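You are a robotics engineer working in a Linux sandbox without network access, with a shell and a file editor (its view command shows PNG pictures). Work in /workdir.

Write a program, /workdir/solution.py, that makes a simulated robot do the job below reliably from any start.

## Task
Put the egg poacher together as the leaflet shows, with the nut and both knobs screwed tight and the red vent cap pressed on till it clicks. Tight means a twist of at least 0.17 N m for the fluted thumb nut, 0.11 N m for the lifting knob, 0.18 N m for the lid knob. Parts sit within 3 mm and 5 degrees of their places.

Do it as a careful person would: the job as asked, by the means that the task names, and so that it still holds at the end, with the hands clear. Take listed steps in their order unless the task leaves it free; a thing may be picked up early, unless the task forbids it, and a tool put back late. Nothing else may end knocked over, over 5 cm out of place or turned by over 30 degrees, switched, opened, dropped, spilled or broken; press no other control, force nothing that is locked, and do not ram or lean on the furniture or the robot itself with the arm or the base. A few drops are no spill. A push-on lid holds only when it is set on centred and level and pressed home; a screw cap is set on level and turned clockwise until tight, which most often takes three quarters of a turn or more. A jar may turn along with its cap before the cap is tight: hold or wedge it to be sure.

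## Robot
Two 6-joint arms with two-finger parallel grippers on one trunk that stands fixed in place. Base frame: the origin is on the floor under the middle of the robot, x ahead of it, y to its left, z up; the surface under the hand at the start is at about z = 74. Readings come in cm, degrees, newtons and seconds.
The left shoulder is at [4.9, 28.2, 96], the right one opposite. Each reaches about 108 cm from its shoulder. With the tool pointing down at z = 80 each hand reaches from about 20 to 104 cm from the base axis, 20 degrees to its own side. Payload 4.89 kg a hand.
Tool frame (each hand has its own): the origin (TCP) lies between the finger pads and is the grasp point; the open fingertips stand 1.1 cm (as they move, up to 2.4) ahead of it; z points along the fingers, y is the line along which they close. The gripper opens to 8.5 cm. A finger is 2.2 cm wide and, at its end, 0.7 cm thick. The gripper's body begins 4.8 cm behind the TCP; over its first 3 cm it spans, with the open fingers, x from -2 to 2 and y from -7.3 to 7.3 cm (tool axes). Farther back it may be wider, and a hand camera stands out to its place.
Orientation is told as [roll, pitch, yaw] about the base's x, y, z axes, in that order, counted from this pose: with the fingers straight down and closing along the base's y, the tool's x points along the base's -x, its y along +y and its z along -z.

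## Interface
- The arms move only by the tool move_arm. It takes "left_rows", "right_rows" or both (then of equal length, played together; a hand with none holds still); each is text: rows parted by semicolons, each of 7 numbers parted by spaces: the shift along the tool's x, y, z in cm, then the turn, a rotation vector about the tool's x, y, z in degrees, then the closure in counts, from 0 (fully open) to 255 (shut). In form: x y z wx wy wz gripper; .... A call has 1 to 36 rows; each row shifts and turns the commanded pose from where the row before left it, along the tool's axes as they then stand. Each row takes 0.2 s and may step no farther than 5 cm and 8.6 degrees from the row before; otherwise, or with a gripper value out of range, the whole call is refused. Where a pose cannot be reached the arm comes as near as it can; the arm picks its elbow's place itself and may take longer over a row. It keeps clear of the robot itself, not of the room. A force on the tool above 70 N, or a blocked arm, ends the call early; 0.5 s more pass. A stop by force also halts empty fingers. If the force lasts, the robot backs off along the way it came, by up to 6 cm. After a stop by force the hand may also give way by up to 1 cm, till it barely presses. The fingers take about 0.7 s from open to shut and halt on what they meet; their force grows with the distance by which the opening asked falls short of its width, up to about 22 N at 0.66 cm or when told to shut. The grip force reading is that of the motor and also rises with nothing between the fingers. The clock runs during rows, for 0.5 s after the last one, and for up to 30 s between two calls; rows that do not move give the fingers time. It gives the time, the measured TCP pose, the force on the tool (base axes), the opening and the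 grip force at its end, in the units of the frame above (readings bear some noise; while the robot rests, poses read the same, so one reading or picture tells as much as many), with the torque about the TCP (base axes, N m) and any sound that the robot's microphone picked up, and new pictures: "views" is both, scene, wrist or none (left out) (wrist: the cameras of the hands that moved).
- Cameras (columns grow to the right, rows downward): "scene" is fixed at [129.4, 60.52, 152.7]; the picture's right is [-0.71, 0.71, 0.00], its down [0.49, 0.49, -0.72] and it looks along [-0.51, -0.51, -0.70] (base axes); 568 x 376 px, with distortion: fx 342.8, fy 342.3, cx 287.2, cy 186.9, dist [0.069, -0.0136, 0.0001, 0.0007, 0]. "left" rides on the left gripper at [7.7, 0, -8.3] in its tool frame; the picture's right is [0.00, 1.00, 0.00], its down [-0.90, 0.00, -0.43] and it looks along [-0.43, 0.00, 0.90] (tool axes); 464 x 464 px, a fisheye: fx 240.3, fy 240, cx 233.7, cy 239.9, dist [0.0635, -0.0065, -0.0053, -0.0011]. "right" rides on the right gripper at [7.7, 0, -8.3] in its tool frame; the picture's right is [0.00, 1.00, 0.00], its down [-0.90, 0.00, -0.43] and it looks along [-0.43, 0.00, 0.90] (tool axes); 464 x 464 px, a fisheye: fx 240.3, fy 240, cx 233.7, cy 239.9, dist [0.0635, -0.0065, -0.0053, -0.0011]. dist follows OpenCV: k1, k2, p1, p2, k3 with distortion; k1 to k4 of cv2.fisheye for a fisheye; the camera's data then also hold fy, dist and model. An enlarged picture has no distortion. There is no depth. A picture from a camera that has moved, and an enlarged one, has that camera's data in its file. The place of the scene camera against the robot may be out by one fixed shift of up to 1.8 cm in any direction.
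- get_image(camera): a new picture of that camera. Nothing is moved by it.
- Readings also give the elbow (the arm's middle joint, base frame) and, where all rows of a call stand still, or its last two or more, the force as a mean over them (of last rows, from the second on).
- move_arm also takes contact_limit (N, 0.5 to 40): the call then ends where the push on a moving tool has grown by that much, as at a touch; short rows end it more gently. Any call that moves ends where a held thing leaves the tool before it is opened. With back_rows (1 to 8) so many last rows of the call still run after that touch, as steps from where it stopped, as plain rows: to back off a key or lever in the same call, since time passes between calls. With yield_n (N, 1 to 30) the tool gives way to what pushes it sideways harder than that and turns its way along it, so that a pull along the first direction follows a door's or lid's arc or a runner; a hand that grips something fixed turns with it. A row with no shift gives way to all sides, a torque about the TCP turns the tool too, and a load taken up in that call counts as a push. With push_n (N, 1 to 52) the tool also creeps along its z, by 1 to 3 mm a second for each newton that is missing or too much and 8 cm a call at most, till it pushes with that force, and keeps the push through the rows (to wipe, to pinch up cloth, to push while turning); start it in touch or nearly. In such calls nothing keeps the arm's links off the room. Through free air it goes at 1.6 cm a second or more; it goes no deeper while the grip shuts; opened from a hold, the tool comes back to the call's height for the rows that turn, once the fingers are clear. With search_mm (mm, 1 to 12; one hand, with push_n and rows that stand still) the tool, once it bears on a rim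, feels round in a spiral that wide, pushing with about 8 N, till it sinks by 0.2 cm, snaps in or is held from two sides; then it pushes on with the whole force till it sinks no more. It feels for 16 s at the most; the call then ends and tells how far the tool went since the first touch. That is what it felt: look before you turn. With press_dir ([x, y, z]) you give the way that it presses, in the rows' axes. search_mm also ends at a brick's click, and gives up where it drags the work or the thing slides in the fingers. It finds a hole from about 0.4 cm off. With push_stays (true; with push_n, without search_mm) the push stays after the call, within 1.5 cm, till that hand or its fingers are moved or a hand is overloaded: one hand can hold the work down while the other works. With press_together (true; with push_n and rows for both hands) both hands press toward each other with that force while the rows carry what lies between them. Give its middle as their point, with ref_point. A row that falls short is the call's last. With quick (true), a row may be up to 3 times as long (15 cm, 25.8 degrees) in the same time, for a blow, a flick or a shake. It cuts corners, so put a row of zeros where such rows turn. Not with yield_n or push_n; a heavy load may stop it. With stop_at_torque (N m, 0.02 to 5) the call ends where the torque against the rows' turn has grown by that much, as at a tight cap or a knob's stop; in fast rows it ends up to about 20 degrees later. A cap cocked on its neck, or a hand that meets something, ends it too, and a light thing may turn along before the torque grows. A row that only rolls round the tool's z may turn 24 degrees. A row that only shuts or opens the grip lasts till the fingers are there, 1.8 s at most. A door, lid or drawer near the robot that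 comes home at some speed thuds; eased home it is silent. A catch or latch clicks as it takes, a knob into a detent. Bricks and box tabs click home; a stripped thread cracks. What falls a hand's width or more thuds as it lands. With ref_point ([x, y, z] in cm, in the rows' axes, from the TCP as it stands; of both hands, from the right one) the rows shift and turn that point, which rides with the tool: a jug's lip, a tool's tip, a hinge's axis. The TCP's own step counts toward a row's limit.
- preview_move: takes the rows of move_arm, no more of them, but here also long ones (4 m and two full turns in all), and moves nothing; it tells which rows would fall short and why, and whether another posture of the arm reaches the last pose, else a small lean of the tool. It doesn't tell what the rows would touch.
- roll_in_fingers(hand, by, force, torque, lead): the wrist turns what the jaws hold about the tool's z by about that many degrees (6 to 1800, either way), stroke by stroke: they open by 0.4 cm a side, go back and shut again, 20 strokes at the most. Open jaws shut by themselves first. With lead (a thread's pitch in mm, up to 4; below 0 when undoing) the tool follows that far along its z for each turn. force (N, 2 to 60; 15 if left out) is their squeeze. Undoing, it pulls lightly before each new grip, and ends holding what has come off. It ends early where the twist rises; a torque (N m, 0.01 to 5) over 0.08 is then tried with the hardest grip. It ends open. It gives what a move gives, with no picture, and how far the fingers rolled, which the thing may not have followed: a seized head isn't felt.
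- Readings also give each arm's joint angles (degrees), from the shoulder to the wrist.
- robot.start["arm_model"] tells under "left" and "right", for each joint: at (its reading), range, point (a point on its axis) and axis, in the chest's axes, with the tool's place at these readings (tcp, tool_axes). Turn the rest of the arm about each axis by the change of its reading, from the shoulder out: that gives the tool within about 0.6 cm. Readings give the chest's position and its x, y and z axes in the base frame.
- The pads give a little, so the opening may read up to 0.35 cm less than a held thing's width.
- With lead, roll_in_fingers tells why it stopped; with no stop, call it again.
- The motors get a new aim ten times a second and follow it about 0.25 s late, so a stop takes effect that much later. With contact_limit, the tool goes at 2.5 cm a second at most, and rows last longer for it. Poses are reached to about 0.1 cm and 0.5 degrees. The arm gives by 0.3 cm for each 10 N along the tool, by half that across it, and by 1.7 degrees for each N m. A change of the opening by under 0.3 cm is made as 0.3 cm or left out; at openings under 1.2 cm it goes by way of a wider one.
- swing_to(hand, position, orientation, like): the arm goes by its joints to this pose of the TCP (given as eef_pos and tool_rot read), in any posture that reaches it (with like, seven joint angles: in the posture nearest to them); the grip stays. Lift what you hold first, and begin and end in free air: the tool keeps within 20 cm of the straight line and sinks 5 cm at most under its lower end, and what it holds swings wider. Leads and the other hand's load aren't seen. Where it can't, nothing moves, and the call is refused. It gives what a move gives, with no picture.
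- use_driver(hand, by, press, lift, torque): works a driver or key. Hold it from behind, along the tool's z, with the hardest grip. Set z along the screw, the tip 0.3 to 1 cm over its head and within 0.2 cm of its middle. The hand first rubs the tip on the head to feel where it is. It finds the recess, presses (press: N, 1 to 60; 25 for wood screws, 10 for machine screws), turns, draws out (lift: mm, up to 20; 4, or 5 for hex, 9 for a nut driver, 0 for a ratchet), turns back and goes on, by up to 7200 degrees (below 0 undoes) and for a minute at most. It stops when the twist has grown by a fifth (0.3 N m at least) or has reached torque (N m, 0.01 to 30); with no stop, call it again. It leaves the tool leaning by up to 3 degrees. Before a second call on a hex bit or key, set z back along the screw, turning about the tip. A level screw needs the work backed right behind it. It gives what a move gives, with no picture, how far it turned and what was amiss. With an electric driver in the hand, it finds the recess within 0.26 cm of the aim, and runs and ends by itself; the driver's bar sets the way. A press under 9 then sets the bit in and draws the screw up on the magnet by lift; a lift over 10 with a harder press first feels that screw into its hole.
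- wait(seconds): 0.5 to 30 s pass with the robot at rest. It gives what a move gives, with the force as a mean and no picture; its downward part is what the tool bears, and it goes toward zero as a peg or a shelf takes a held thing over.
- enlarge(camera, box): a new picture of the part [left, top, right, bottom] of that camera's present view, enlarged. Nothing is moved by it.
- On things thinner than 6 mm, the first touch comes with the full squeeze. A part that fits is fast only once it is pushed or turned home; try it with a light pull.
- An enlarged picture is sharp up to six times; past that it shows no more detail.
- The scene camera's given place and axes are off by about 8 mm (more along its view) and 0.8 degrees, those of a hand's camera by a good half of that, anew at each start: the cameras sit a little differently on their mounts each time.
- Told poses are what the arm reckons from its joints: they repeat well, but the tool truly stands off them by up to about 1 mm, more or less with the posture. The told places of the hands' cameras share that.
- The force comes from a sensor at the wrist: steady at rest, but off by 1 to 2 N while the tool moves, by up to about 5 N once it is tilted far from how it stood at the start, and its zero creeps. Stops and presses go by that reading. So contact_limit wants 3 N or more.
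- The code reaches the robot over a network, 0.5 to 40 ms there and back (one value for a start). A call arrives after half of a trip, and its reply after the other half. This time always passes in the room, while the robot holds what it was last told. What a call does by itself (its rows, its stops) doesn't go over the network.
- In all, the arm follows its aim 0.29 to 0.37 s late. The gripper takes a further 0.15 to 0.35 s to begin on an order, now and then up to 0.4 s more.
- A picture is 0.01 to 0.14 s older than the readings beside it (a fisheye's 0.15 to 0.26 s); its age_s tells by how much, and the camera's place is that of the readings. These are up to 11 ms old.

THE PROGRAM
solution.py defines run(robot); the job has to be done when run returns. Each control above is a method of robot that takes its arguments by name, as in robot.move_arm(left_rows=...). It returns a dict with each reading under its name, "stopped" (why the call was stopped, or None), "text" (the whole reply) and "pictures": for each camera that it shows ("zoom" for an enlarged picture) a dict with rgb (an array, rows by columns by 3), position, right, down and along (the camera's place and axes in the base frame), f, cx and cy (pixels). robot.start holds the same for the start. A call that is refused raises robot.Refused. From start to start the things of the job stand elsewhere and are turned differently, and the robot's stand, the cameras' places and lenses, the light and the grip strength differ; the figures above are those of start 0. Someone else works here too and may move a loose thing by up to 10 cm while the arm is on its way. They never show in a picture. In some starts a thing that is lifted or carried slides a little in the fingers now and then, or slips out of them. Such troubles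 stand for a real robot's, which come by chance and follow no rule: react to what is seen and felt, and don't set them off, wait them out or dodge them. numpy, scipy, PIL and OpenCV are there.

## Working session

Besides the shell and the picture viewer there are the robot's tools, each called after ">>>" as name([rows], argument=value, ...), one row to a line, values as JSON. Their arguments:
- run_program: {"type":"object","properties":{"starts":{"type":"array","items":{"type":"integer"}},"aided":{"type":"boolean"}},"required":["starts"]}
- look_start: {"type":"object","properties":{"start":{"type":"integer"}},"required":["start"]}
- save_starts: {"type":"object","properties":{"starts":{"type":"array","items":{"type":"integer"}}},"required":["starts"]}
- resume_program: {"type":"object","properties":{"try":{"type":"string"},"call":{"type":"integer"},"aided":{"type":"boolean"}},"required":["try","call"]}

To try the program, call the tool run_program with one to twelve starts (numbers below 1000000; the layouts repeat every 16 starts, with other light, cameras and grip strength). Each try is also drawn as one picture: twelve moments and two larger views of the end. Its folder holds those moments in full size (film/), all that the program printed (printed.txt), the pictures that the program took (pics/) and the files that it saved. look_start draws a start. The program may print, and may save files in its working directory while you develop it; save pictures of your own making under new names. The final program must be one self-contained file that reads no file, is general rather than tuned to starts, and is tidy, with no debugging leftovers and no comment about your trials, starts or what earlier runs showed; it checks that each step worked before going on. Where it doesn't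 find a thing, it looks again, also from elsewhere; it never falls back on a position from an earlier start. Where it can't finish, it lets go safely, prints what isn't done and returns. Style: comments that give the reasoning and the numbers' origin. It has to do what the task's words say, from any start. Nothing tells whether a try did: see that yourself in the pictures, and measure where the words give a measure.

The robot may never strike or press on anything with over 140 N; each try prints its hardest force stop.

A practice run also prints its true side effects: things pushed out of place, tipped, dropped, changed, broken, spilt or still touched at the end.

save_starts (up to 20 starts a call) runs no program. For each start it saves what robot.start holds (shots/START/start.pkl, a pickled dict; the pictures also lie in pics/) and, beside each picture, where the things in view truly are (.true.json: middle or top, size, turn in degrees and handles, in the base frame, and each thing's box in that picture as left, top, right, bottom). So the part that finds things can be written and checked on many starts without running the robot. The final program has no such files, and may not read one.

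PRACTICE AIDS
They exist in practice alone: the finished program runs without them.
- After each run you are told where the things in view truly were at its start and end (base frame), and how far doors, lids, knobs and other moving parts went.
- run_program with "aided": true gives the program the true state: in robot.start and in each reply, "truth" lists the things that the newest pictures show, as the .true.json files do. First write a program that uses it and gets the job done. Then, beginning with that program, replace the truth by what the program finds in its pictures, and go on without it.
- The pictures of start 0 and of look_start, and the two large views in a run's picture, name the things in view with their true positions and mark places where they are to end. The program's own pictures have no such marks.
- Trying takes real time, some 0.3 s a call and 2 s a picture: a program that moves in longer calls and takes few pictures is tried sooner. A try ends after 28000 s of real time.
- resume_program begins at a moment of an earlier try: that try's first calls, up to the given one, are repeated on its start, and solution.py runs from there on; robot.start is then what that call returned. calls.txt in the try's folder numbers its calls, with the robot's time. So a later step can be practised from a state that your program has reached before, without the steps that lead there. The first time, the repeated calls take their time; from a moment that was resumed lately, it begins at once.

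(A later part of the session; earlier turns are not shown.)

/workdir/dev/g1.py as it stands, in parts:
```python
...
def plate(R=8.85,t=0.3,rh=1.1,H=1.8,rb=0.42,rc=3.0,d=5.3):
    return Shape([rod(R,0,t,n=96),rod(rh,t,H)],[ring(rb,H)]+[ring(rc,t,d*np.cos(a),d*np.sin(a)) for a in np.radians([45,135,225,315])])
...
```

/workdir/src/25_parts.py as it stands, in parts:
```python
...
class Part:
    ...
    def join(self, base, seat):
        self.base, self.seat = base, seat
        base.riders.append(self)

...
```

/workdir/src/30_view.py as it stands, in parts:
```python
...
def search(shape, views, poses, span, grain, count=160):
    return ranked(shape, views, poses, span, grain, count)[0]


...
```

>>> run_program(starts=[140,141,142,143,144,145,146,147,148,149,150,151])

```text
start 140: the program ran to its end; ended at 1246 s after 637 calls; force stops 0; side effects: none; picture: runs/067_start140/film.png
truly, at the start (base frame, cm): poacher pan middle [74.0, -2.2, 77.5], turned 90.0 degrees; pan handle middle [89.4, 17.2, 74.8], turned -167.0 degrees; three-armed trivet middle [53.1, 47.3, 76.9], turned -12.0 degrees; cup plate middle [55.9, -47.6, 74.9], turned 61.0 degrees; poaching cup middle [60.7, 9.5, 76.4], turned 150.0 degrees; poaching cup middle [51.9, 29.4, 76.4], turned 105.0 degrees; poaching cup middle [69.3, 33.3, 76.4], turned 171.0 degrees; poaching cup middle [79.0, 47.5, 76.4], turned 42.0 degrees; poacher lid middle [92.3, -28.6, 77.4], turned -173.0 degrees; finger guard middle [70.0, -24.5, 74.6], turned 109.0 degrees; fluted thumb nut middle [71.3, 15.6, 75.2], turned 142.0 degrees; lifting knob middle [89.2, 26.3, 75.2], turned -25.0 degrees; lid knob middle [83.7, -46.2, 75.5], turned -49.0 degrees; vent cap middle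 [94.8, -9.3, 74.8], turned 104.0 degrees; leaflet middle [44.1, -1.0, 87.3], turned 90.0 degrees
truly, at the end (base frame, cm): poacher pan middle [74.0, -2.2, 77.5], turned 90.0 degrees; pan handle middle [74.0, 13.8, 79.4], turned 89.0 degrees; three-armed trivet middle [74.9, -3.4, 77.4], turned -32.0 degrees; cup plate middle [73.9, -5.1, 78.6], turned 88.0 degrees; poaching cup middle [70.4, -1.4, 77.8], turned 134.0 degrees; poaching cup middle [77.7, -1.6, 77.8], turned 43.0 degrees; poaching cup middle [70.1, -8.7, 77.8], turned -135.0 degrees; poaching cup middle [77.5, -8.9, 77.8], turned -47.0 degrees; poacher lid middle [74.1, -5.1, 83.7], turned 87.0 degrees; finger guard middle [74.2, -5.1, 85.8], turned 123.0 degrees; fluted thumb nut middle [74.0, 8.6, 81.4], turned -83.0 degrees; lifting knob middle [73.8, -5.1, 80.8], turned -1.0 degrees; lid knob middle [74.1, -5.1, 87.9], turned -11.0 degrees; vent cap middle [80.1, -5.4, 84.2], turned 116.0 degrees
The egg poacher is put together.

start 141: the program ran to its end; ended at 1191 s after 619 calls; force stops 0; side effects: none; picture: runs/067_start141/film.png
truly, at the start (base frame, cm): poacher pan middle [65.0, -1.3, 77.5], turned 86.0 degrees; pan handle middle [95.8, 19.2, 74.8], turned 3.0 degrees; three-armed trivet middle [54.9, 39.8, 76.9], turned 90.0 degrees; cup plate middle [44.0, -38.7, 74.9], turned 83.0 degrees; poaching cup middle [81.9, 7.3, 76.4], turned -112.0 degrees; poaching cup middle [63.3, 20.7, 76.4], turned -8.0 degrees; poaching cup middle [75.3, 20.1, 76.4], turned -150.0 degrees; poaching cup middle [64.0, 53.6, 76.4], turned 15.0 degrees; poacher lid middle [72.5, -29.5, 77.4], turned -30.0 degrees; finger guard middle [58.9, -23.7, 74.6], turned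 72.0 degrees; fluted thumb nut middle [81.0, 34.5, 75.2], turned -113.0 degrees; lifting knob middle [73.9, 31.8, 75.2], turned -169.0 degrees; lid knob middle [70.4, -51.1, 75.5], turned -177.0 degrees; vent cap middle [53.9, 16.3, 74.8], turned 44.0 degrees; leaflet middle [40.6, -1.3, 87.3], turned 92.0 degrees
truly, at the end (base frame, cm): poacher pan middle [65.0, -1.2, 77.5], turned 86.0 degrees; pan handle middle [66.1, 14.8, 79.4], turned 86.0 degrees; three-armed trivet middle [62.8, -4.0, 77.4], turned 87.0 degrees; cup plate middle [64.8, -4.1, 78.6], turned 86.0 degrees; poaching cup middle [60.9, -7.4, 77.8], turned -138.0 degrees; poaching cup middle [68.3, -7.9, 77.8], turned -49.0 degrees; poaching cup middle [61.5, -0.2, 77.8], turned 131.0 degrees; poaching cup middle [68.7, -0.7, 77.8], turned 41.0 degrees; poacher lid middle [64.8, -4.1, 83.7], turned 87.0 degrees; finger guard middle [64.9, -4.1, 85.8], turned 95.0 degrees; fluted thumb nut middle [65.7, 9.5, 81.4], turned -137.0 degrees; lifting knob middle [64.8, -4.1, 80.8], turned -124.0 degrees; lid knob middle [64.8, -4.1, 87.9], turned -142.0 degrees; vent cap middle [70.8, -4.4, 84.2], turned -22.0 degrees
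The egg poacher is put together.

start 142: the program ran to its end; ended at 1220 s after 623 calls; force stops 0; side effects: none; picture: runs/067_start142/film.png
truly, at the start (base frame, cm): poacher pan middle [67.2, -4.6, 77.5], turned 91.0 degrees; pan handle middle [85.8, 1.5, 74.8], turned -77.0 degrees; three-armed trivet middle [37.7, 32.1, 76.9], turned 4.0 degrees; cup plate middle [43.9, -44.5, 74.9], turned -146.0 degrees; poaching cup middle [52.0, 6.1, 76.4], turned 169.0 degrees; poaching cup middle [52.3, 32.9, 76.4], turned -105.0 degrees; poaching cup middle [73.3, 17.3, 76.4], turned -88.0 degrees; poaching cup middle [81.1, 45.8, 76.4], turned -70.0 degrees; poacher lid middle [76.6, -38.7, 77.4], turned -168.0 degrees; finger guard middle [50.0, -6.5, 74.6], turned -161.0 degrees; fluted thumb nut middle [60.0, 40.8, 75.2], turned 67.0 degrees; lifting knob middle [61.1, 23.5, 75.2], turned 26.0 degrees; lid knob middle [65.3, -57.6, 75.5], turned -107.0 degrees; vent cap middle [56.0, 16.0, 74.8], turned -112.0 degrees; leaflet middle [34.3, -3.3, 87.3], turned 90.0 degrees
truly, at the end (base frame, cm): poacher pan middle [67.1, -4.5, 77.5], turned 92.0 degrees; pan handle middle [66.7, 11.5, 79.4], turned 91.0 degrees; three-armed trivet middle [68.1, -5.6, 77.4], turned -31.0 degrees; cup plate middle [67.1, -7.3, 78.6], turned -91.0 degrees; poaching cup middle [63.6, -3.6, 77.8], turned 135.0 degrees; poaching cup middle [63.4, -11.0, 77.8], turned -136.0 degrees; poaching cup middle [70.8, -11.1, 77.8], turned -46.0 degrees; poaching cup middle [70.9, -3.7, 77.8], turned 43.0 degrees; poacher lid middle [67.2, -7.3, 83.7], turned 92.0 degrees; finger guard middle [67.3, -7.3, 85.8], turned -160.0 degrees; fluted thumb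 nut middle [66.7, 6.3, 81.4], turned 35.0 degrees; lifting knob middle [67.1, -7.3, 80.8], turned 47.0 degrees; lid knob middle [67.2, -7.3, 87.9], turned -120.0 degrees; vent cap middle [73.2, -7.1, 84.2], turned -155.0 degrees; churn paddle middle [50.0, 79.0, 75.5], turned 115.0 degrees
Trying again, since the cup has slipped out of the fingers.
The egg poacher is put together.

start 143: the program ran to its end; ended at 1441 s after 712 calls; force stops 0; side effects: none; picture: runs/067_start143/film.png
truly, at the start (base frame, cm): poacher pan middle [79.0, -2.2, 77.5], turned 90.0 degrees; pan handle middle [97.0, -4.9, 74.8], turned -102.0 degrees; three-armed trivet middle [53.1, 40.7, 76.9], turned -118.0 degrees; cup plate middle [53.3, -35.4, 74.9], turned 2.0 degrees; poaching cup middle [66.9, 7.6, 76.4], turned 164.0 degrees; poaching cup middle [101.5, 14.1, 76.4], turned 81.0 degrees; poaching cup middle [78.8, 29.5, 76.4], turned 118.0 degrees; poaching cup middle [97.5, 26.0, 76.4], turned 115.0 degrees; poacher lid middle [92.7, -29.8, 77.4], turned -170.0 degrees; finger guard middle [71.8, -27.0, 74.6], turned 128.0 degrees; fluted thumb nut middle [99.5, 42.8, 75.2], turned 20.0 degrees; lifting knob middle [72.6, 37.5, 75.2], turned -145.0 degrees; lid knob middle [69.9, -42.3, 75.5], turned -144.0 degrees; vent cap middle [82.8, 21.8, 74.8], turned -8.0 degrees; leaflet middle [50.7, -1.4, 87.3], turned 90.0 degrees
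truly, at the end (base frame, cm): poacher pan middle [78.9, -2.2, 77.5], turned 89.0 degrees; pan handle middle [79.2, 13.9, 79.4], turned 88.0 degrees; cup plate middle [78.9, -5.1, 78.6], turned -1.0 degrees; poaching cup middle [82.5, -1.5, 77.8], turned 42.0 degrees; poaching cup middle [75.2, -1.4, 77.8], turned 134.0 degrees; poaching cup middle [75.1, -8.7, 77.8], turned -137.0 degrees; poaching cup middle [82.5, -8.9, 77.8], turned -46.0 degrees; poacher lid middle [79.1, -5.1, 83.7], turned 90.0 degrees; finger guard middle [79.1, -5.1, 85.8], turned 136.0 degrees; fluted thumb nut middle [79.1, 8.6, 81.4], turned 4.0 degrees; lifting knob middle [78.8, -5.2, 80.8], turned -122.0 degrees; lid knob middle [79.1, -5.1, 87.9], turned -112.0 degrees; vent cap middle [85.1, -5.1, 84.2], turned -51.0 degrees
Trying again, since the vent cap has slid in the fingers.
The egg poacher is put together.

start 144: the program ran to its end; ended at 1390 s after 736 calls; force stops 0; side effects: none; picture: runs/067_start144/film.png
truly, at the start (base frame, cm): poacher pan middle [79.6, 0.1, 77.5], turned 95.0 degrees; pan handle middle [99.6, 29.5, 74.8], turned 104.0 degrees; three-armed trivet middle [54.4, 38.7, 76.9], turned -8.0 degrees; cup plate middle [54.9, -39.3, 74.9], turned -82.0 degrees; poaching cup middle [63.6, -4.1, 76.4], turned -2.0 degrees; poaching cup middle [82.0, 24.0, 76.4], turned -59.0 degrees; poaching cup middle [75.7, 37.6, 76.4], turned 1.0 degrees; poaching cup middle [91.2, 49.1, 76.4], turned -158.0 degrees; poacher lid middle [97.4, -27.1, 77.4], turned -101.0 degrees; finger guard middle [68.6, -19.4, 74.6], turned -118.0 degrees; fluted thumb nut middle [73.6, 17.3, 75.2], turned 156.0 degrees; lifting knob middle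 [100.4, 10.5, 75.2], turned -27.0 degrees; lid knob middle [81.4, -26.5, 75.5], turned -168.0 degrees; vent cap middle [71.9, 24.3, 74.8], turned 58.0 degrees; leaflet middle [49.1, -1.0, 87.3], turned 90.0 degrees
truly, at the end (base frame, cm): poacher pan middle [79.6, 0.1, 77.5], turned 95.0 degrees; pan handle middle [78.3, 16.1, 79.4], turned 95.0 degrees; cup plate middle [79.8, -2.6, 78.6], turned -86.0 degrees; poaching cup middle [83.8, -5.9, 77.8], turned -41.0 degrees; poaching cup middle [76.6, -6.6, 77.8], turned -130.0 degrees; poaching cup middle [83.3, 1.3, 77.8], turned 50.0 degrees; poaching cup middle [75.9, 0.9, 77.8], turned 139.0 degrees; poacher lid middle [80.0, -2.8, 83.7], turned 95.0 degrees; finger guard middle [79.9, -2.9, 85.8], turned -113.0 degrees; fluted thumb nut middle [78.7, 10.9, 81.4], turned 144.0 degrees; lifting knob middle [79.8, -2.7, 80.8], turned 11.0 degrees; lid knob middle [80.0, -2.8, 87.9], turned -153.0 degrees; vent cap middle [85.9, -2.2, 84.2], turned 49.0 degrees
The egg poacher is put together.

start 145: the program ran to its end; ended at 1871 s after 841 calls; force stops 0; side effects: none; picture: runs/067_start145/film.png
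truly, at the start (base frame, cm): poacher pan middle [69.0, 2.8, 77.5], turned 90.0 degrees; pan handle middle [82.5, 28.3, 74.8], turned -26.0 degrees; three-armed trivet middle [40.6, 35.6, 76.9], turned 91.0 degrees; cup plate middle [53.3, -34.4, 74.9], turned -77.0 degrees; poaching cup middle [66.1, 19.5, 76.4], turned -180.0 degrees; poaching cup middle [63.5, 32.4, 76.4], turned -81.0 degrees; poaching cup middle [71.1, 48.9, 76.4], turned -65.0 degrees; poaching cup middle [52.1, 52.3, 76.4], turned 41.0 degrees; poacher lid middle [83.3, -25.4, 77.4], turned -49.0 degrees; finger guard middle [59.7, -16.2, 74.6], turned 89.0 degrees; fluted thumb nut middle [88.3, 13.0, 75.2], turned 138.0 degrees; lifting knob middle [82.5, 40.1, 75.2], turned -172.0 degrees; lid knob middle [71.1, -45.3, 75.5], turned -76.0 degrees; vent cap middle [72.3, 37.1, 74.8], turned 174.0 degrees; leaflet middle [40.4, 2.5, 87.3], turned 92.0 degrees
truly, at the end (base frame, cm): poacher pan middle [69.1, 2.8, 77.5], turned 89.0 degrees; pan handle middle [69.4, 18.9, 79.4], turned 88.0 degrees; three-armed trivet middle [67.0, 0.1, 77.4], turned 90.0 degrees; cup plate middle [69.1, 0.1, 78.6], turned -90.0 degrees; poaching cup middle [65.4, 3.8, 77.8], turned 134.0 degrees; poaching cup middle [65.5, -3.6, 77.8], turned -135.0 degrees; poaching cup middle [72.8, 3.7, 77.8], turned 45.0 degrees; poaching cup middle [72.8, -3.6, 77.8], turned -45.0 degrees; poacher lid middle [69.0, 0.1, 83.7], turned 90.0 degrees; finger guard middle [69.0, 0.0, 85.8], turned 102.0 degrees; fluted thumb nut middle [69.2, 13.6, 81.4], turned 8.0 degrees; lifting knob middle [69.0, 0.1, 80.8], turned -176.0 degrees; lid knob middle [69.0, 0.1, 87.9], turned -35.0 degrees; vent cap middle [75.0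, 0.1, 84.2], turned 156.0 degrees
Trying again, since the nut is not where it was.
Trying again, since the nut has slipped out of the fingers.
Trying again, since the nut has slipped out of the fingers.
Trying again, since the nut has slipped out of the fingers.
The egg poacher is put together.

start 146: the program ran to its end; ended at 1790 s after 845 calls; force stops 0; side effects: none; picture: runs/067_start146/film.png
truly, at the start (base frame, cm): poacher pan middle [84.0, -7.2, 77.5], turned 90.0 degrees; pan handle middle [93.3, 18.4, 74.8], turned 81.0 degrees; three-armed trivet middle [59.8, 34.4, 76.9], turned 36.0 degrees; cup plate middle [59.8, -49.6, 74.9], turned 2.0 degrees; poaching cup middle [71.8, 3.7, 76.4], turned 169.0 degrees; poaching cup middle [107.1, 12.6, 76.4], turned 153.0 degrees; poaching cup middle [80.5, 23.6, 76.4], turned -163.0 degrees; poaching cup middle [85.8, 45.6, 76.4], turned 56.0 degrees; poacher lid middle [94.7, -38.0, 77.4], turned -104.0 degrees; finger guard middle [71.8, -30.0, 74.6], turned 153.0 degrees; fluted thumb nut middle [79.7, 12.6, 75.2], turned -29.0 degrees; lifting knob middle [68.6, 15.5, 75.2], turned -127.0 degrees; lid knob middle [78.4, -42.4, 75.5], turned 12.0 degrees; vent cap middle [97.0, -7.1, 74.8], turned 41.0 degrees; leaflet middle [54.8, -3.1, 87.3], turned 91.0 degrees
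truly, at the end (base frame, cm): poacher pan middle [83.9, -7.1, 77.5], turned 90.0 degrees; pan handle middle [84.0, 8.9, 79.4], turned 89.0 degrees; cup plate middle [84.0, -9.9, 78.6], turned -1.0 degrees; poaching cup middle [87.5, -13.6, 77.8], turned -43.0 degrees; poaching cup middle [80.2, -13.5, 77.8], turned -135.0 degrees; poaching cup middle [80.4, -6.1, 77.8], turned 135.0 degrees; poaching cup middle [87.8, -6.1, 77.8], turned 45.0 degrees; poacher lid middle [84.1, -9.9, 83.7], turned 90.0 degrees; finger guard middle [84.1, -9.8, 85.8], turned 173.0 degrees; fluted thumb nut middle [84.0, 3.7, 81.4], turned -38.0 degrees; lifting knob middle [83.9, -9.9, 80.8], turned -91.0 degrees; lid knob middle [84.1, -9.9, 87.9], turned 35.0 degrees; vent cap middle [90.1, -9.8, 84.2], turned 85.0 degrees
Trying again, since the handle has slid in the fingers.
Trying again, since the plate has slid in the fingers.
Trying again, since the cup has slipped out of the fingers.
Trying again, since the vent cap is not where it was.
Trying again, since the lid knob has slid in the fingers.
The egg poacher is put together.

start 147: the program ran to its end; ended at 1380 s after 697 calls; force stops 0; side effects: none; picture: runs/067_start147/film.png
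truly, at the start (base frame, cm): poacher pan middle [74.0, -2.2, 77.5], turned 90.0 degrees; pan handle middle [74.6, 22.2, 74.8], turned -96.0 degrees; three-armed trivet middle [49.5, 37.1, 76.9], turned 50.0 degrees; cup plate middle [48.9, -39.0, 74.9], turned 92.0 degrees; poaching cup middle [61.2, 9.0, 76.4], turned 149.0 degrees; poaching cup middle [82.0, 23.2, 76.4], turned -179.0 degrees; poaching cup middle [99.5, 22.3, 76.4], turned -179.0 degrees; poaching cup middle [62.8, 20.3, 76.4], turned -166.0 degrees; poacher lid middle [85.1, -31.3, 77.4], turned -9.0 degrees; finger guard middle [66.3, -23.8, 74.6], turned 58.0 degrees; fluted thumb nut middle [81.4, 16.1, 75.2], turned -133.0 degrees; lifting knob middle [87.3, 7.2, 75.2], turned 140.0 degrees; lid knob middle [80.6, -49.0, 75.5], turned 111.0 degrees; vent cap middle [91.7, 8.3, 74.8], turned -4.0 degrees; leaflet middle [44.1, -1.0, 87.3], turned 90.0 degrees
truly, at the end (base frame, cm): poacher pan middle [74.1, -2.4, 77.5], turned 91.0 degrees; pan handle middle [73.8, 13.7, 79.4], turned 91.0 degrees; three-armed trivet middle [75.0, -3.5, 77.4], turned -29.0 degrees; cup plate middle [74.0, -5.2, 78.6], turned 92.0 degrees; poaching cup middle [77.6, -1.5, 77.8], turned 47.0 degrees; poaching cup middle [70.2, -1.7, 77.8], turned 138.0 degrees; poaching cup middle [77.9, -8.8, 77.8], turned -44.0 degrees; poaching cup middle [70.5, -9.0, 77.8], turned -133.0 degrees; poacher lid middle [74.2, -5.2, 83.7], turned 90.0 degrees; finger guard middle [74.2, -5.2, 85.8], turned 108.0 degrees; fluted thumb nut middle [73.9, 8.4, 81.4], turned -76.0 degrees; lifting knob middle [74.0, -5.2, 80.8], turned -174.0 degrees; lid knob middle [74.2, -5.2, 87.9], turned 169.0 degrees; vent cap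 middle [80.2, -5.2, 84.2], turned 11.0 degrees
Trying again, since the handle has slid in the fingers.
The egg poacher is put together.

start 148: the program ran to its end; ended at 1390 s after 702 calls; force stops 0; side effects: none; picture: runs/067_start148/film.png
truly, at the start (base frame, cm): poacher pan middle [69.0, 7.8, 77.5], turned 90.0 degrees; pan handle middle [80.1, 32.7, 74.8], turned 71.0 degrees; three-armed trivet middle [44.6, 50.2, 76.9], turned 155.0 degrees; cup plate middle [42.7, -29.6, 74.9], turned -124.0 degrees; poaching cup middle [58.8, 26.3, 76.4], turned 134.0 degrees; poaching cup middle [69.1, 25.6, 76.4], turned 92.0 degrees; poaching cup middle [60.8, 41.1, 76.4], turned -98.0 degrees; poaching cup middle [74.4, 49.0, 76.4], turned 25.0 degrees; poacher lid middle [72.5, -19.5, 77.4], turned -30.0 degrees; finger guard middle [62.7, -10.5, 74.6], turned 63.0 degrees; fluted thumb nut middle [88.2, 9.7, 75.2], turned 10.0 degrees; lifting knob middle [66.6, 54.1, 75.2], turned 76.0 degrees; lid knob middle [69.6, -37.5, 75.5], turned -137.0 degrees; vent cap middle [88.5, 0.3, 74.8], turned -129.0 degrees; leaflet middle [40.8, 7.3, 87.3], turned 90.0 degrees
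truly, at the end (base frame, cm): poacher pan middle [69.0, 7.9, 77.5], turned 90.0 degrees; pan handle middle [69.1, 24.0, 79.4], turned 89.0 degrees; three-armed trivet middle [66.9, 5.1, 77.4], turned 89.0 degrees; cup plate middle [68.9, 5.1, 78.6], turned -91.0 degrees; poaching cup middle [72.7, 8.7, 77.8], turned 45.0 degrees; poaching cup middle [65.1, 1.4, 77.8], turned -136.0 degrees; poaching cup middle [65.1, 8.8, 77.8], turned 132.0 degrees; poaching cup middle [72.5, 1.4, 77.8], turned -46.0 degrees; poacher lid middle [69.2, 5.1, 83.7], turned 89.0 degrees; finger guard middle [69.1, 5.1, 85.8], turned 77.0 degrees; fluted thumb nut middle [69.0, 18.7, 81.4], turned 5.0 degrees; lifting knob middle [68.9, 5.1, 80.8], turned 65.0 degrees; lid knob middle [69.2, 5.1, 87.9], turned -94.0 degrees; vent cap middle [75.2, 5.1, 84.2], turned -96.0 degrees
Trying again, since the lid knob is not where it was.
Trying again, since the vent cap does not go in.
The egg poacher is put together.

start 149: the program ran to its end; ended at 2063 s after 936 calls; force stops 0; side effects: none; picture: runs/067_start149/film.png
truly, at the start (base frame, cm): poacher pan middle [79.0, 2.8, 77.5], turned 90.0 degrees; pan handle middle [90.4, 13.4, 74.8], turned 95.0 degrees; three-armed trivet middle [52.8, 40.3, 76.9], turned 168.0 degrees; cup plate middle [52.8, -33.7, 74.9], turned 90.0 degrees; poaching cup middle [66.4, 18.2, 76.4], turned 168.0 degrees; poaching cup middle [81.8, 21.8, 76.4], turned 8.0 degrees; poaching cup middle [79.6, 49.9, 76.4], turned -145.0 degrees; poaching cup middle [100.4, 29.3, 76.4], turned 51.0 degrees; poacher lid middle [86.5, -25.7, 77.4], turned -30.0 degrees; finger guard middle [64.4, -15.2, 74.6], turned 85.0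 degrees; fluted thumb nut middle [101.1, 44.1, 75.2], turned -48.0 degrees; lifting knob middle [84.1, 33.9, 75.2], turned -161.0 degrees; lid knob middle [78.0, -47.1, 75.5], turned 80.0 degrees; vent cap middle [64.7, 4.2, 74.8], turned -38.0 degrees; leaflet middle [49.1, 4.0, 87.3], turned 90.0 degrees
truly, at the end (base frame, cm): poacher pan middle [79.0, 2.9, 77.5], turned 90.0 degrees; pan handle middle [78.9, 18.9, 79.4], turned 91.0 degrees; three-armed trivet middle [77.0, -0.1, 77.4], turned 91.0 degrees; cup plate middle [79.0, -0.1, 78.6], turned 91.0 degrees; poaching cup middle [82.7, -3.6, 77.8], turned -45.0 degrees; poaching cup middle [82.7, 3.6, 77.8], turned 48.0 degrees; poaching cup middle [75.2, 3.6, 77.8], turned 134.0 degrees; poaching cup middle [75.4, -3.8, 77.8], turned -134.0 degrees; poacher lid middle [79.0, -0.1, 83.7], turned 90.0 degrees; finger guard middle [78.9, -0.1, 85.8], turned 84.0 degrees; fluted thumb nut middle [79.0, 13.7, 81.4], turned -38.0 degrees; lifting knob middle [79.0, 0.0, 80.8], turned -69.0 degrees; lid knob middle [79.0, -0.1, 87.9], turned 128.0 degrees; vent cap middle [85.0, -0.1, 84.2], turned -25.0 degrees
Trying again, since the lifting knob has slid in the fingers.
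Trying again, since something lies on the spot.
Trying again, since the cup has slid in the fingers.
Trying again, since the lid has slid in the fingers.
Trying again, since the lid knob has slipped out of the fingers.
Trying again, since the lid knob has slid in the fingers.
Trying again, since the lid knob has slid in the fingers.
The egg poacher is put together.

start 150: the program ran to its end; ended at 2245 s after 1111 calls; force stops 0; side effects: none; picture: runs/067_start150/film.png
truly, at the start (base frame, cm): poacher pan middle [76.2, -7.1, 77.5], turned 94.0 degrees; pan handle middle [78.9, 17.1, 74.8], turned -77.0 degrees; three-armed trivet middle [60.2, 42.8, 76.9], turned -159.0 degrees; cup plate middle [55.1, -43.0, 74.9], turned 122.0 degrees; poaching cup middle [62.0, 4.0, 76.4], turned 160.0 degrees; poaching cup middle [93.0, 23.7, 76.4], turned 44.0 degrees; poaching cup middle [64.2, 18.6, 76.4], turned -134.0 degrees; poaching cup middle [90.4, 45.8, 76.4], turned 178.0 degrees; poacher lid middle [84.6, -33.2, 77.4], turned 1.0 degrees; finger guard middle [60.6, -13.2, 74.6], turned 92.0 degrees; fluted thumb nut middle [55.5, 22.1, 75.2], turned -32.0 degrees; lifting knob middle [84.6, 37.9, 75.2], turned -179.0 degrees; lid knob middle [78.6, -49.9, 75.5], turned 25.0 degrees; vent cap middle [98.9, -6.5, 74.8], turned -90.0 degrees; leaflet middle [46.0, -5.9, 87.3], turned 90.0 degrees
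truly, at the end (base frame, cm): poacher pan middle [76.3, -7.0, 77.5], turned 94.0 degrees; pan handle middle [75.2, 9.0, 79.4], turned 94.0 degrees; three-armed trivet middle [77.5, -11.6, 77.4], turned -146.0 degrees; cup plate middle [76.4, -9.8, 78.6], turned -177.0 degrees; poaching cup middle [79.9, -5.9, 77.8], turned 48.0 degrees; poaching cup middle [80.2, -13.2, 77.8], turned -42.0 degrees; poaching cup middle [73.0, -13.6, 77.8], turned -132.0 degrees; poaching cup middle [72.4, -6.2, 77.8], turned 138.0 degrees; poacher lid middle [76.6, -9.8, 83.7], turned 94.0 degrees; finger guard middle [76.6, -9.7, 85.8], turned 143.0 degrees; fluted thumb nut middle [75.6, 3.7, 81.4], turned -50.0 degrees; lifting knob middle [76.4, -9.9, 80.8], turned 172.0 degrees; lid knob middle [76.6, -9.8, 87.9], turned 56.0 degrees; vent cap middle [82.6, -9.4, 84.2], turned 119.0 degrees; churn paddle middle [60.0, 79.0, 75.5], turned 115.0 degrees
Trying again, since the trivet has slid in the fingers.
Trying again, since the trivet has slipped out of the fingers.
Trying again, since the trivet has slipped out of the fingers.
Trying again, since the lid has slid in the fingers.
Trying again, since the lid has slid in the fingers.
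Trying again, since the lid has slid in the fingers.
Trying again, since the finger guard has slipped out of the fingers.
Trying again, since the vent cap has slid in the fingers.
The egg poacher is put together.

start 151: the program ran to its end; ended at 1783 s after 841 calls; force stops 0; side effects: none; picture: runs/067_start151/film.png
truly, at the start (base frame, cm): poacher pan middle [84.0, 12.8, 77.5], turned 90.0 degrees; pan handle middle [76.4, 35.7, 74.8], turned -166.0 degrees; three-armed trivet middle [62.5, 53.5, 76.9], turned -92.0 degrees; cup plate middle [64.0, -23.4, 74.9], turned -42.0 degrees; poaching cup middle [71.2, 24.4, 76.4], turned 152.0 degrees; poaching cup middle [99.7, 17.1, 76.4], turned 155.0 degrees; poaching cup middle [84.0, 48.7, 76.4], turned 113.0 degrees; poaching cup middle [109.4, 29.8, 76.4], turned 145.0 degrees; poacher lid middle [94.3, -17.3, 77.4], turned -165.0 degrees; finger guard middle [69.1, 4.0, 74.6], turned 15.0 degrees; fluted thumb nut middle [84.0, 58.8, 75.2], turned 10.0 degrees; lifting knob middle [107.4, 47.9, 75.2], turned 41.0 degrees; lid knob middle [94.9, -34.4, 75.5], turned 152.0 degrees; vent cap middle [81.1, 27.9, 74.8], turned -109.0 degrees; leaflet middle [54.1, 14.0, 87.3], turned 90.0 degrees
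truly, at the end (base frame, cm): poacher pan middle [84.0, 12.8, 77.5], turned 90.0 degrees; pan handle middle [84.2, 28.8, 79.4], turned 89.0 degrees; three-armed trivet middle [84.8, 11.6, 77.4], turned -30.0 degrees; cup plate middle [83.9, 9.9, 78.6], turned -1.0 degrees; poaching cup middle [80.3, 13.6, 77.8], turned 133.0 degrees; poaching cup middle [80.3, 6.4, 77.8], turned -136.0 degrees; poaching cup middle [87.7, 13.5, 77.8], turned 44.0 degrees; poaching cup middle [87.6, 6.1, 77.8], turned -48.0 degrees; poacher lid middle [84.1, 9.9, 83.7], turned 90.0 degrees; finger guard middle [84.1, 9.9, 85.8], turned 13.0 degrees; fluted thumb nut middle [84.0, 23.5, 81.4], turned -28.0 degrees; lifting knob middle [83.9, 9.9, 80.8], turned 1.0 degrees; lid knob middle [84.1, 9.9, 87.9], turned 177.0 degrees; vent cap middle [90.1, 9.9, 84.2], turned -125.0 degrees
Trying again, since the trivet has slid in the fingers.
Trying again, since the plate has slid in the fingers.
Trying again, since the cup has slipped out of the fingers.
The egg poacher is put together.
```

```bash
cd /workdir && cat > dev/res.py <<'E'
import re,glob,sys
def P(l):
    m=re.search(r'\(([-\d.]+) ([-\d.]+) ([-\d.]+) y([-\d.]+)',l);return [float(x) for x in m.groups()]
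w=lambda a,p:(a+p/2)%p-p/2
for f in sorted(g for p in sys.argv[1:] for g in glob.glob(f'/workdir/runs/{p}*/log.txt')):
    out=[];pan=plate=lid=None
    for l in open(f):
        if l.startswith('see see_seated pan'): pan=P(l)
        if l.startswith('see see_seated plate'): plate=P(l)
        if l.startswith('see see_seated lid ('): lid=P(l)
        if l.startswith('INSPECT lifting'): out.append(f'K{w(plate[3]-pan[3],90):.1f}'+('*' if 'None' not in l else ''))
        if l.startswith('INSPECT cup'): out.append(f'c{w(plate[3]-pan[3],90):.1f}')
        if l.startswith('INSPECT lid knob'): out.append(f'L{w(lid[3]-pan[3],90):.1f}'+('*' if 'None' not in l else ''))
        if l.startswith('INSPECT vent'): out.append(f'v{w(lid[3]-pan[3],90):.1f}')
    print(f.split('/')[-2],' '.join(out))
E
python3 dev/res.py 066 067
```

```text
066_start128 K-18.7* K0.3 c0.2 c0.4 c0.0 c0.6 L-1.5 v-2.1 v-2.1
066_start129 K7.8* K0.0 c0.0 c-0.3 c0.2 c0.3 L-1.4 v-1.9 v-2.1
066_start130 K36.6* K0.2 c0.1 c0.1 c0.0 c0.0 c-0.1 c0.0 c-0.2 c0.4 L-2.7* L0.1 v0.7 v0.9
066_start131 K4.1* K-0.4 c-0.2 c-0.5 c-1.8 c-0.6 L-2.3* L0.6 v1.2 v1.2
066_start132 K4.2* K-0.2 c-0.3 c0.2 c-0.1 c-0.4 L-2.7* L-0.1 v0.0 v-0.3
066_start133 K6.0* K-0.3 c-0.5 c-0.3 c-0.2 c-0.8 c0.6 L-2.8* L0.3 v0.3 v0.7
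066_start134 K5.3* K-0.4 c0.2 c-0.5 c-0.6 c-1.1 L-9.5* L-0.4 v-0.8 v-0.8
066_start135 K-1.5* K0.4 c0.2 c0.3 c0.5 c0.3 c0.3 c0.6 L-1.8* L-0.3 v-0.5 v-0.3
066_start136 K5.0* K0.4 c0.3 c0.2 c0.2 c0.5 L2.3* L0.0 v0.1 v0.0
066_start137 K-2.0 c-1.9 K-2.1 c-2.3 K-2.2 c-2.3 c-1.7 K-2.3* K0.4 L-2.2 v-3.2 v-3.3
066_start138 K-1.2 c-1.7 c-1.9 c-1.5 c-1.6 L-1.3* L-0.1 v0.7 v0.6
066_start139 K5.0* K-0.6 c-0.7 c-1.1 c-2.7 K-2.9* K-0.3 c2.2 c2.5 K3.1* K0.2 L5.8* L-0.1 v-0.4 v0.2
067_start140 K-1.8 c-1.8 c-1.3 c-2.0 c-1.7 L-2.4 v-2.3 v-2.3
067_start141 K4.9* K0.4 c0.4 c0.1 c0.4 c-0.4 L5.8* L-0.4 v-0.6 v0.0
067_start142 K-2.5 c-2.5 c-2.3 c-2.1 c-2.8 K-2.4 L-39.9* L-0.2 v0.3 v-0.1
067_start143 K7.8* K0.0 c0.3 c-0.1 c0.0 c0.5 L6.6* L-0.3 v0.1 v0.1
067_start144 K-1.2* K-0.4 c-0.5 c-0.2 c-0.8 c0.0 L0.1* L0.2 v0.2 v0.1
067_start145 K5.3* K0.9 c0.6 c0.7 c0.9 c0.9 L0.1* L-0.4* L0.3 v-0.2 v-0.2
067_start146 K6.4* K-0.4 c-0.4 K-0.4 c-0.3 c-0.5 c-0.3 c-0.7 K-0.5 c-0.9 L4.0* L0.1 v1.1 v1.4
067_start147 K0.9 c1.0 c0.9 c0.7 c0.7 c1.0 c1.2 L-23.9* L0.1 v1.1 v0.5
067_start148 K-1.0* K-0.1 c-0.3 c0.1 c0.1 c0.2 L-0.6 v-0.4 v-0.4
067_start149 K2.8* K0.4 c0.0 c0.5 c0.1 c0.8 L-5.0* L-0.9 v-0.3 v-0.3
067_start150 K38.5* K-0.6 c-0.2 c-0.6 c-0.7 c-0.7 L1.3* L0.1 v0.3 v0.5
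067_start151 K-7.7* K-0.2 c-0.2 c-0.5 c-0.5 c-0.7 c-0.8 c-0.1 L0.3 v0.2 v-0.1
```

```bash
cd /workdir && for s in 066_start128 066_start130 066_start135 067_start148 067_start146 067_start150 067_start143 067_start145; do echo "== $s"; awk '/^STEP 12 vent cap/{f=1} f' runs/$s/log.txt | grep -B1 "^LOWERED\|^see insert\|^hold vs\|^see see_seated vent\|^see see_seated lid" | grep -v "^--\|enlarge\|^slid\|^    ev" | sed 's/move_arm//; s/stopped in row.*//; s/{.*}//; s/ T\[.*//; s/ (.s)//; s/ (..s)//' | cut -c1-130 | grep -v "^  #.* 7  \|^  #.* 8  " | head -40; done
```

```text
== 066_start128
hold vs grip [-0.06 -0.06 0.02 -0.01 -0.00 -0.08] bias [0.03 -0.00 -0.02 0.00 -0.28 0.00] share 1.00
see insert lid (80.11 -2.63 80.26 y3.5 t0.0) moved [0.10 -0.02 0.00 0.00 0.00 0.21] share 0.70
  #771 t1499.6 21  l p[86.02 -2.31 86.31] r[-0.1 -6.3 -11.2] F[-0.2 -0.3 0.0]
LOWERED vent cap left 0.10 push 0.8
see see_seated lid (80.03 -2.58 80.26 y2.7 t0.0) moved [-0.08 0.06 0.00 0.00 0.00 -0.74] share 0.67
see see_seated vent cap (86.10 -2.32 83.28 y2.7 t0.0) moved [0.07 -0.03 0.00 0.00 0.00 0.00] share 1.00
see see_seated lid (80.04 -2.59 80.26 y2.7 t0.0) moved [0.01 -0.01 0.00 0.00 0.00 0.02] share 0.93
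see see_seated vent cap (85.99 -2.25 83.28 y2.7 t0.0) moved [-0.12 0.08 0.00 0.00 0.00 0.00] share 1.00
== 066_start130
hold vs grip [-0.08 -0.08 0.03 -0.19 -0.20 0.10] bias [0.02 -0.02 -0.02 -0.15 -0.27 -0.00] share 0.96
see insert lid (83.97 -9.84 80.30 y-0.3 t0.0) moved [0.04 0.01 0.00 0.00 0.00 0.17] share 0.82
  #757 t1448.3 21  r p[89.93 -9.99 86.83] r[0.3 -6.2 14.4] F[-0.2 0.7 -0.7]
LOWERED vent cap left 0.59 push -0.2
see insert lid (84.05 -9.83 80.30 y-0.2 t0.0) moved [0.08 0.01 0.00 0.00 0.00 0.18] share 0.82
  #765 t1457.9 21  r p[90.02 -9.97 86.88] r[0.0 -6.4 14.8] F[-0.6 0.5 0.7]
LOWERED vent cap left 0.65 push 1.2
see insert lid (84.11 -9.85 80.30 y-0.1 t0.0) moved [0.06 -0.02 0.00 0.00 0.00 0.04] share 0.81
  #773 t1467.6 21  r p[90.28 -9.94 87.02] r[0.4 -6.1 14.8] F[0.3 0.4 0.0]
LOWERED vent cap left 0.79 push 0.2
see insert lid (84.14 -9.85 80.30 y-0.1 t0.0) moved [0.03 -0.01 0.00 0.00 0.00 0.01] share 0.82
  #781 t1477.3 21  r p[89.99 -9.95 86.85] r[0.0 -6.4 14.8] F[-0.2 1.2 0.6]
LOWERED vent cap left 0.66 push 0.6
see insert lid (84.14 -9.86 80.30 y-0.1 t0.0) moved [0.00 -0.01 0.00 0.00 0.00 0.01] share 0.82
  #789 t1486.9 22  r p[90.15 -9.76 87.02] r[0.3 -6.8 14.8] F[0.3 0.5 0.7]
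LOWERED vent cap left 0.81 push 0.5
see insert lid (84.11 -9.83 80.30 y-0.2 t0.0) moved [-0.03 0.03 0.00 0.00 0.00 -0.08] share 0.83
  #797 t1496.4 21  r p[90.05 -10.07 86.92] r[0.4 -6.1 14.7] F[-0.9 0.5 0.4]
LOWERED vent cap left 0.67 push 0.4
  #803 t1510.7 21  r p[80.91 -25.44 76.93] r[0.1 -6.1 44.9] F[-0.4 0.4 0.8]
LOWERED vent cap left 0.02 push 1.1
hold vs grip [-0.03 -0.08 0.02 0.12 0.30 0.21] bias [0.02 0.01 -0.02 0.12 -0.22 0.00] share 1.00
see insert lid (84.12 -9.84 80.30 y-0.3 t0.0) moved [0.01 -0.01 0.00 0.00 0.00 -0.14] share 0.82
  #829 t1572.6 21  r p[89.99 -9.91 86.87] r[-0.2 -5.6 -0.3] F[-0.4 0.2 0.5]
LOWERED vent cap left 0.62 push 0.4
see insert lid (84.12 -9.81 80.30 y-0.3 t0.0) moved [0.00 0.03 0.00 0.00 0.00 0.05] share 0.81
  #837 t1582.4 22  r p[90.2 -9.75 87.03] r[0.2 -6.0 -0.8] F[0.4 1.2 1.1]
LOWERED vent cap left 0.78 push 0.6
see insert lid (84.11 -9.85 80.30 y-0.3 t0.0) moved [-0.01 -0.04 0.00 0.00 0.00 -0.03] share 0.82
  #845 t1593.4 21  r p[89.99 -10.05 86.38] r[-0.1 -5.8 -0.5] F[0.6 0.5 1.0]
LOWERED vent cap left 0.13 push 1.0
see see_seated lid (84.16 -9.92 80.30 y0.1 t0.0) moved [0.04 -0.06 0.00 0.00 0.00 0.39] share 0.86
see see_seated vent cap (90.17 -10.00 83.32 y0.1 t0.0) moved [0.01 -0.10 0.00 0.00 0.00 0.00] share 1.00
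see see_seated lid (84.16 -9.89 80.30 y0.3 t0.0) moved [0.00 0.02 0.00 0.00 0.00 0.26] share 0.88
see see_seated vent cap (90.08 -9.96 83.32 y0.3 t0.0) moved [-0.09 -0.01 0.00 0.00 0.00 0.00] share 1.00
== 066_start135
hold vs grip [0.00 0.15 0.03 -0.12 0.10 -0.08] bias [0.01 0.00 -0.01 0.00 0.17 -0.01] share 0.90
see insert lid (84.06 9.97 80.28 y-0.1 t0.0) moved [0.04 -0.09 0.00 0.00 0.00 0.01] share 0.76
  #892 t1987.9 21  l p[89.86 10.11 86.41] r[0.3 -12.0 -15.4] F[-1.2 0.2 1.8]
LOWERED vent cap left 0.16 push 0.7
see see_seated lid (84.10 9.99 80.28 y-0.4 t0.0) moved [0.04 0.02 0.00 0.00 0.00 -0.29] share 0.81
see see_seated vent cap (90.21 9.98 83.30 y-0.4 t0.0) moved [0.10 0.04 0.00 0.00 0.00 0.00] share 1.00
see see_seated lid (84.12 9.97 80.28 y-0.2 t0.0) moved [0.02 -0.02 0.00 0.00 0.00 0.23] share 0.80
see see_seated vent cap (90.09 10.00 83.30 y-0.2 t0.0) moved [-0.14 0.01 0.00 0.00 0.00 0.00] share 1.00
== 067_start148
hold vs grip [-0.09 0.01 0.02 0.25 0.10 0.23] bias [0.04 0.01 -0.03 0.16 -0.59 0.00] share 1.00
see insert lid (69.02 5.07 80.24 y-0.3 t0.0) moved [0.04 -0.04 0.00 0.00 0.00 0.67] share 0.87
  #613 t1220.3 21  r p[74.84 5.01 86.93] r[-0.1 -12.0 14.4] F[0.0 -0.5 0.6]
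LOWERED vent cap left 0.66 push 0.6
see insert lid (69.08 5.09 80.24 y-0.3 t0.0) moved [0.06 0.02 0.00 0.00 0.00 0.06] share 0.86
  #621 t1230.4 21  r p[74.89 5.02 86.9] r[-0.3 -11.5 14.4] F[0.2 0.3 0.1]
LOWERED vent cap left 0.66 push 0.4
see insert lid (69.08 5.11 80.24 y-0.3 t0.0) moved [0.01 0.01 0.00 0.00 0.00 0.01] share 0.88
  #629 t1240.1 21  r p[75.14 5.01 87.05] r[-0.1 -12.0 14.4] F[0.3 -0.1 1.4]
LOWERED vent cap left 0.78 push 1.3
see insert lid (69.09 5.09 80.24 y-0.2 t0.0) moved [0.00 -0.02 0.00 0.00 0.00 0.04] share 0.88
  #637 t1250.2 21  r p[74.82 5.08 86.85] r[-0.1 -12.0 14.4] F[0.4 -0.1 -0.4]
LOWERED vent cap left 0.59 push -0.9
see insert lid (69.06 5.12 80.24 y-0.2 t0.0) moved [-0.03 0.03 0.00 0.00 0.00 -0.01] share 0.90
  #645 t1260.1 21  r p[74.86 5.17 86.91] r[-0.4 -12.1 14.8] F[0.5 -0.4 0.1]
LOWERED vent cap left 0.63 push -0.4
see insert lid (69.14 5.19 80.24 y-0.1 t0.0) moved [0.08 0.07 0.00 0.00 0.00 0.10] share 0.83
  #653 t1270.2 21  r p[75.01 5.08 86.97] r[0.1 -11.8 14.7] F[-0.6 0.2 0.4]
LOWERED vent cap left 0.70 push 0.2
  #659 t1283.5 21  r p[75.78 -12.37 76.97] r[-0.4 -12.1 14.8] F[0.6 0.0 0.8]
LOWERED vent cap left 0.01 push 0.6
hold vs grip [-0.00 0.02 -0.01 -0.10 -0.00 0.28] bias [0.01 -0.02 -0.02 -0.21 -0.12 0.00] share 1.00
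see insert lid (69.22 5.13 80.24 y-0.5 t0.0) moved [0.08 -0.06 0.00 0.00 0.00 -0.36] share 0.78
  #686 t1356.4 21  l p[75.19 5.05 86.23] r[0.2 0.0 -0.8] F[0.5 0.4 1.3]
LOWERED vent cap left 0.14 push 0.9
see see_seated lid (69.13 5.15 80.24 y-0.8 t0.0) moved [-0.09 0.02 0.00 0.00 0.00 -0.29] share 0.80
see see_seated vent cap (75.22 5.06 83.26 y-0.8 t0.0) moved [0.09 -0.01 0.00 0.00 0.00 0.00] share 1.00
see see_seated lid (69.13 5.14 80.24 y-0.8 t0.0) moved [0.01 -0.01 0.00 0.00 0.00 0.02] share 0.71
see see_seated vent cap (75.10 5.07 83.26 y-0.8 t0.0) moved [-0.12 0.01 0.00 0.00 0.00 0.00] share 1.00
== 067_start146
hold vs grip [-0.11 -0.10 0.05 0.09 -0.00 -0.09] bias [0.02 -0.02 -0.02 -0.18 -0.18 -0.00] share 0.80
see insert lid (83.86 -9.76 80.24 y-0.1 t0.0) moved [-0.03 0.05 0.00 0.00 0.00 0.25] share 0.85
  #828 t1755.3 21  r p[89.89 -9.81 86.3] r[-0.1 -5.8 14.9] F[1.5 -0.1 1.0]
LOWERED vent cap left 0.12 push 0.1
see see_seated lid (84.03 -9.75 80.24 y0.7 t0.0) moved [0.18 0.01 0.00 0.00 0.00 0.79] share 0.87
see see_seated vent cap (90.05 -9.72 83.26 y0.7 t0.0) moved [0.02 -0.04 0.00 0.00 0.00 0.00] share 1.00
see see_seated lid (84.05 -9.72 80.24 y1.0 t0.0) moved [0.01 0.03 0.00 0.00 0.00 0.26] share 0.89
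see see_seated vent cap (89.92 -9.73 83.26 y1.0 t0.0) moved [-0.14 -0.07 0.00 0.00 0.00 0.00] share 0.79
== 067_start150
hold vs grip [-0.06 -0.01 -0.04 0.04 -0.20 -0.18] bias [-0.03 0.01 -0.03 0.08 0.29 -0.00] share 1.00
  #1045 t2125.7 21  r p[79.68 -24.82 77.01] r[0.1 12.0 -40.9] F[-0.1 -0.1 1.2]
LOWERED vent cap left -0.18 push 0.8
hold vs grip [0.02 0.16 0.01 -0.10 0.00 -0.11] bias [0.01 -0.00 -0.01 0.06 0.10 0.00] share 0.88
see insert lid (76.60 -9.95 80.27 y4.2 t0.0) moved [0.07 -0.13 0.00 0.00 0.00 0.08] share 0.83
  #1070 t2183.5 22  r p[82.58 -9.35 86.85] r[0.0 0.1 4.0] F[-0.2 0.4 0.7]
LOWERED vent cap left 0.76 push 0.4
see insert lid (76.58 -9.96 80.27 y4.3 t0.0) moved [-0.02 -0.01 0.00 0.00 0.00 0.08] share 0.86
  #1078 t2192.6 21  r p[82.58 -9.36 86.82] r[0.0 0.1 4.5] F[-0.7 0.8 0.6]
LOWERED vent cap left 0.72 push 0.3
see insert lid (76.59 -9.95 80.27 y4.2 t0.0) moved [0.02 0.00 0.00 0.00 0.00 -0.08] share 0.86
  #1086 t2201.7 21  r p[82.47 -9.34 86.75] r[0.0 -0.4 4.5] F[-0.3 0.4 0.4]
LOWERED vent cap left 0.64 push 0.1
see insert lid (76.56 -9.94 80.27 y4.3 t0.0) moved [-0.03 0.01 0.00 0.00 0.00 0.11] share 0.82
  #1094 t2212.1 21  r p[82.44 -9.35 86.25] r[0.0 -0.2 4.6] F[0.0 0.3 1.6]
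LOWERED vent cap left 0.09 push 1.7
see see_seated lid (76.59 -9.88 80.27 y4.3 t0.0) moved [0.04 0.05 0.00 0.00 0.00 -0.03] share 0.97
see see_seated vent cap (82.55 -9.39 83.29 y4.3 t0.0) moved [-0.02 0.05 0.00 0.00 0.00 0.00] share 1.00
see see_seated lid (76.56 -9.90 80.27 y4.5 t0.0) moved [-0.03 -0.01 0.00 0.00 0.00 0.21] share 0.97
see see_seated vent cap (82.49 -9.46 83.29 y4.5 t0.0) moved [-0.03 -0.08 0.00 0.00 0.00 0.00] share 1.00
== 067_start143
hold vs grip [0.02 0.02 -0.00 -0.12 -0.10 0.08] bias [0.02 0.01 -0.03 0.06 -0.22 -0.00] share 1.00
  #667 t1331.7 21  l p[67.66 6.66 76.93] r[0.1 11.8 -15.9] F[0.8 -0.2 1.0]
LOWERED vent cap left 0.00 push 0.9
hold vs grip [0.00 0.11 -0.07 -0.30 0.10 0.00] bias [0.03 -0.00 -0.03 -0.01 -0.04 -0.00] share 0.97
see insert lid (79.01 -5.18 80.22 y-0.2 t0.0) moved [0.09 -0.06 0.00 0.00 0.00 0.58] share 0.70
  #694 t1405.6 21  r p[85.07 -5.1 86.25] r[0.2 0.1 -0.3] F[0.7 -0.9 0.5]
LOWERED vent cap left 0.11 push 0.7
see see_seated lid (78.98 -5.13 80.22 y-0.4 t0.0) moved [-0.04 0.05 0.00 0.00 0.00 -0.21] share 0.65
see see_seated vent cap (85.12 -5.15 83.24 y-0.4 t0.0) moved [0.14 0.03 0.00 0.00 0.00 0.00] share 1.00
see see_seated lid (79.06 -5.13 80.22 y-0.4 t0.0) moved [0.09 0.01 0.00 0.00 0.00 0.02] share 0.66
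see see_seated vent cap (85.10 -5.16 83.24 y-0.4 t0.0) moved [-0.10 -0.03 0.00 0.00 0.00 0.00] share 1.00
== 067_start145
hold vs grip [0.00 -0.07 0.01 0.10 -0.20 -0.25] bias [0.02 -0.00 -0.02 0.00 -0.17 0.00] share 1.00
see insert lid (68.99 0.34 80.30 y-1.8 t0.0) moved [0.02 0.14 0.00 0.00 0.00 -1.03] share 0.78
  #823 t1835.7 21  l p[75.03 0.06 86.26] r[0.1 0.0 -16.6] F[-0.4 1.6 2.2]
LOWERED vent cap left 0.08 push 0.2
see see_seated lid (68.98 0.23 80.30 y-1.2 t0.0) moved [-0.01 -0.11 0.00 0.00 0.00 0.58] share 0.83
see see_seated vent cap (75.03 0.12 83.32 y-1.2 t0.0) moved [0.05 0.02 0.00 0.00 0.00 0.00] share 1.00
see see_seated lid (69.03 0.26 80.30 y-1.2 t0.0) moved [0.05 0.03 0.00 0.00 0.00 0.01] share 0.82
see see_seated vent cap (75.01 0.15 83.32 y-1.2 t0.0) moved [-0.07 -0.00 0.00 0.00 0.00 0.00] share 1.00
```

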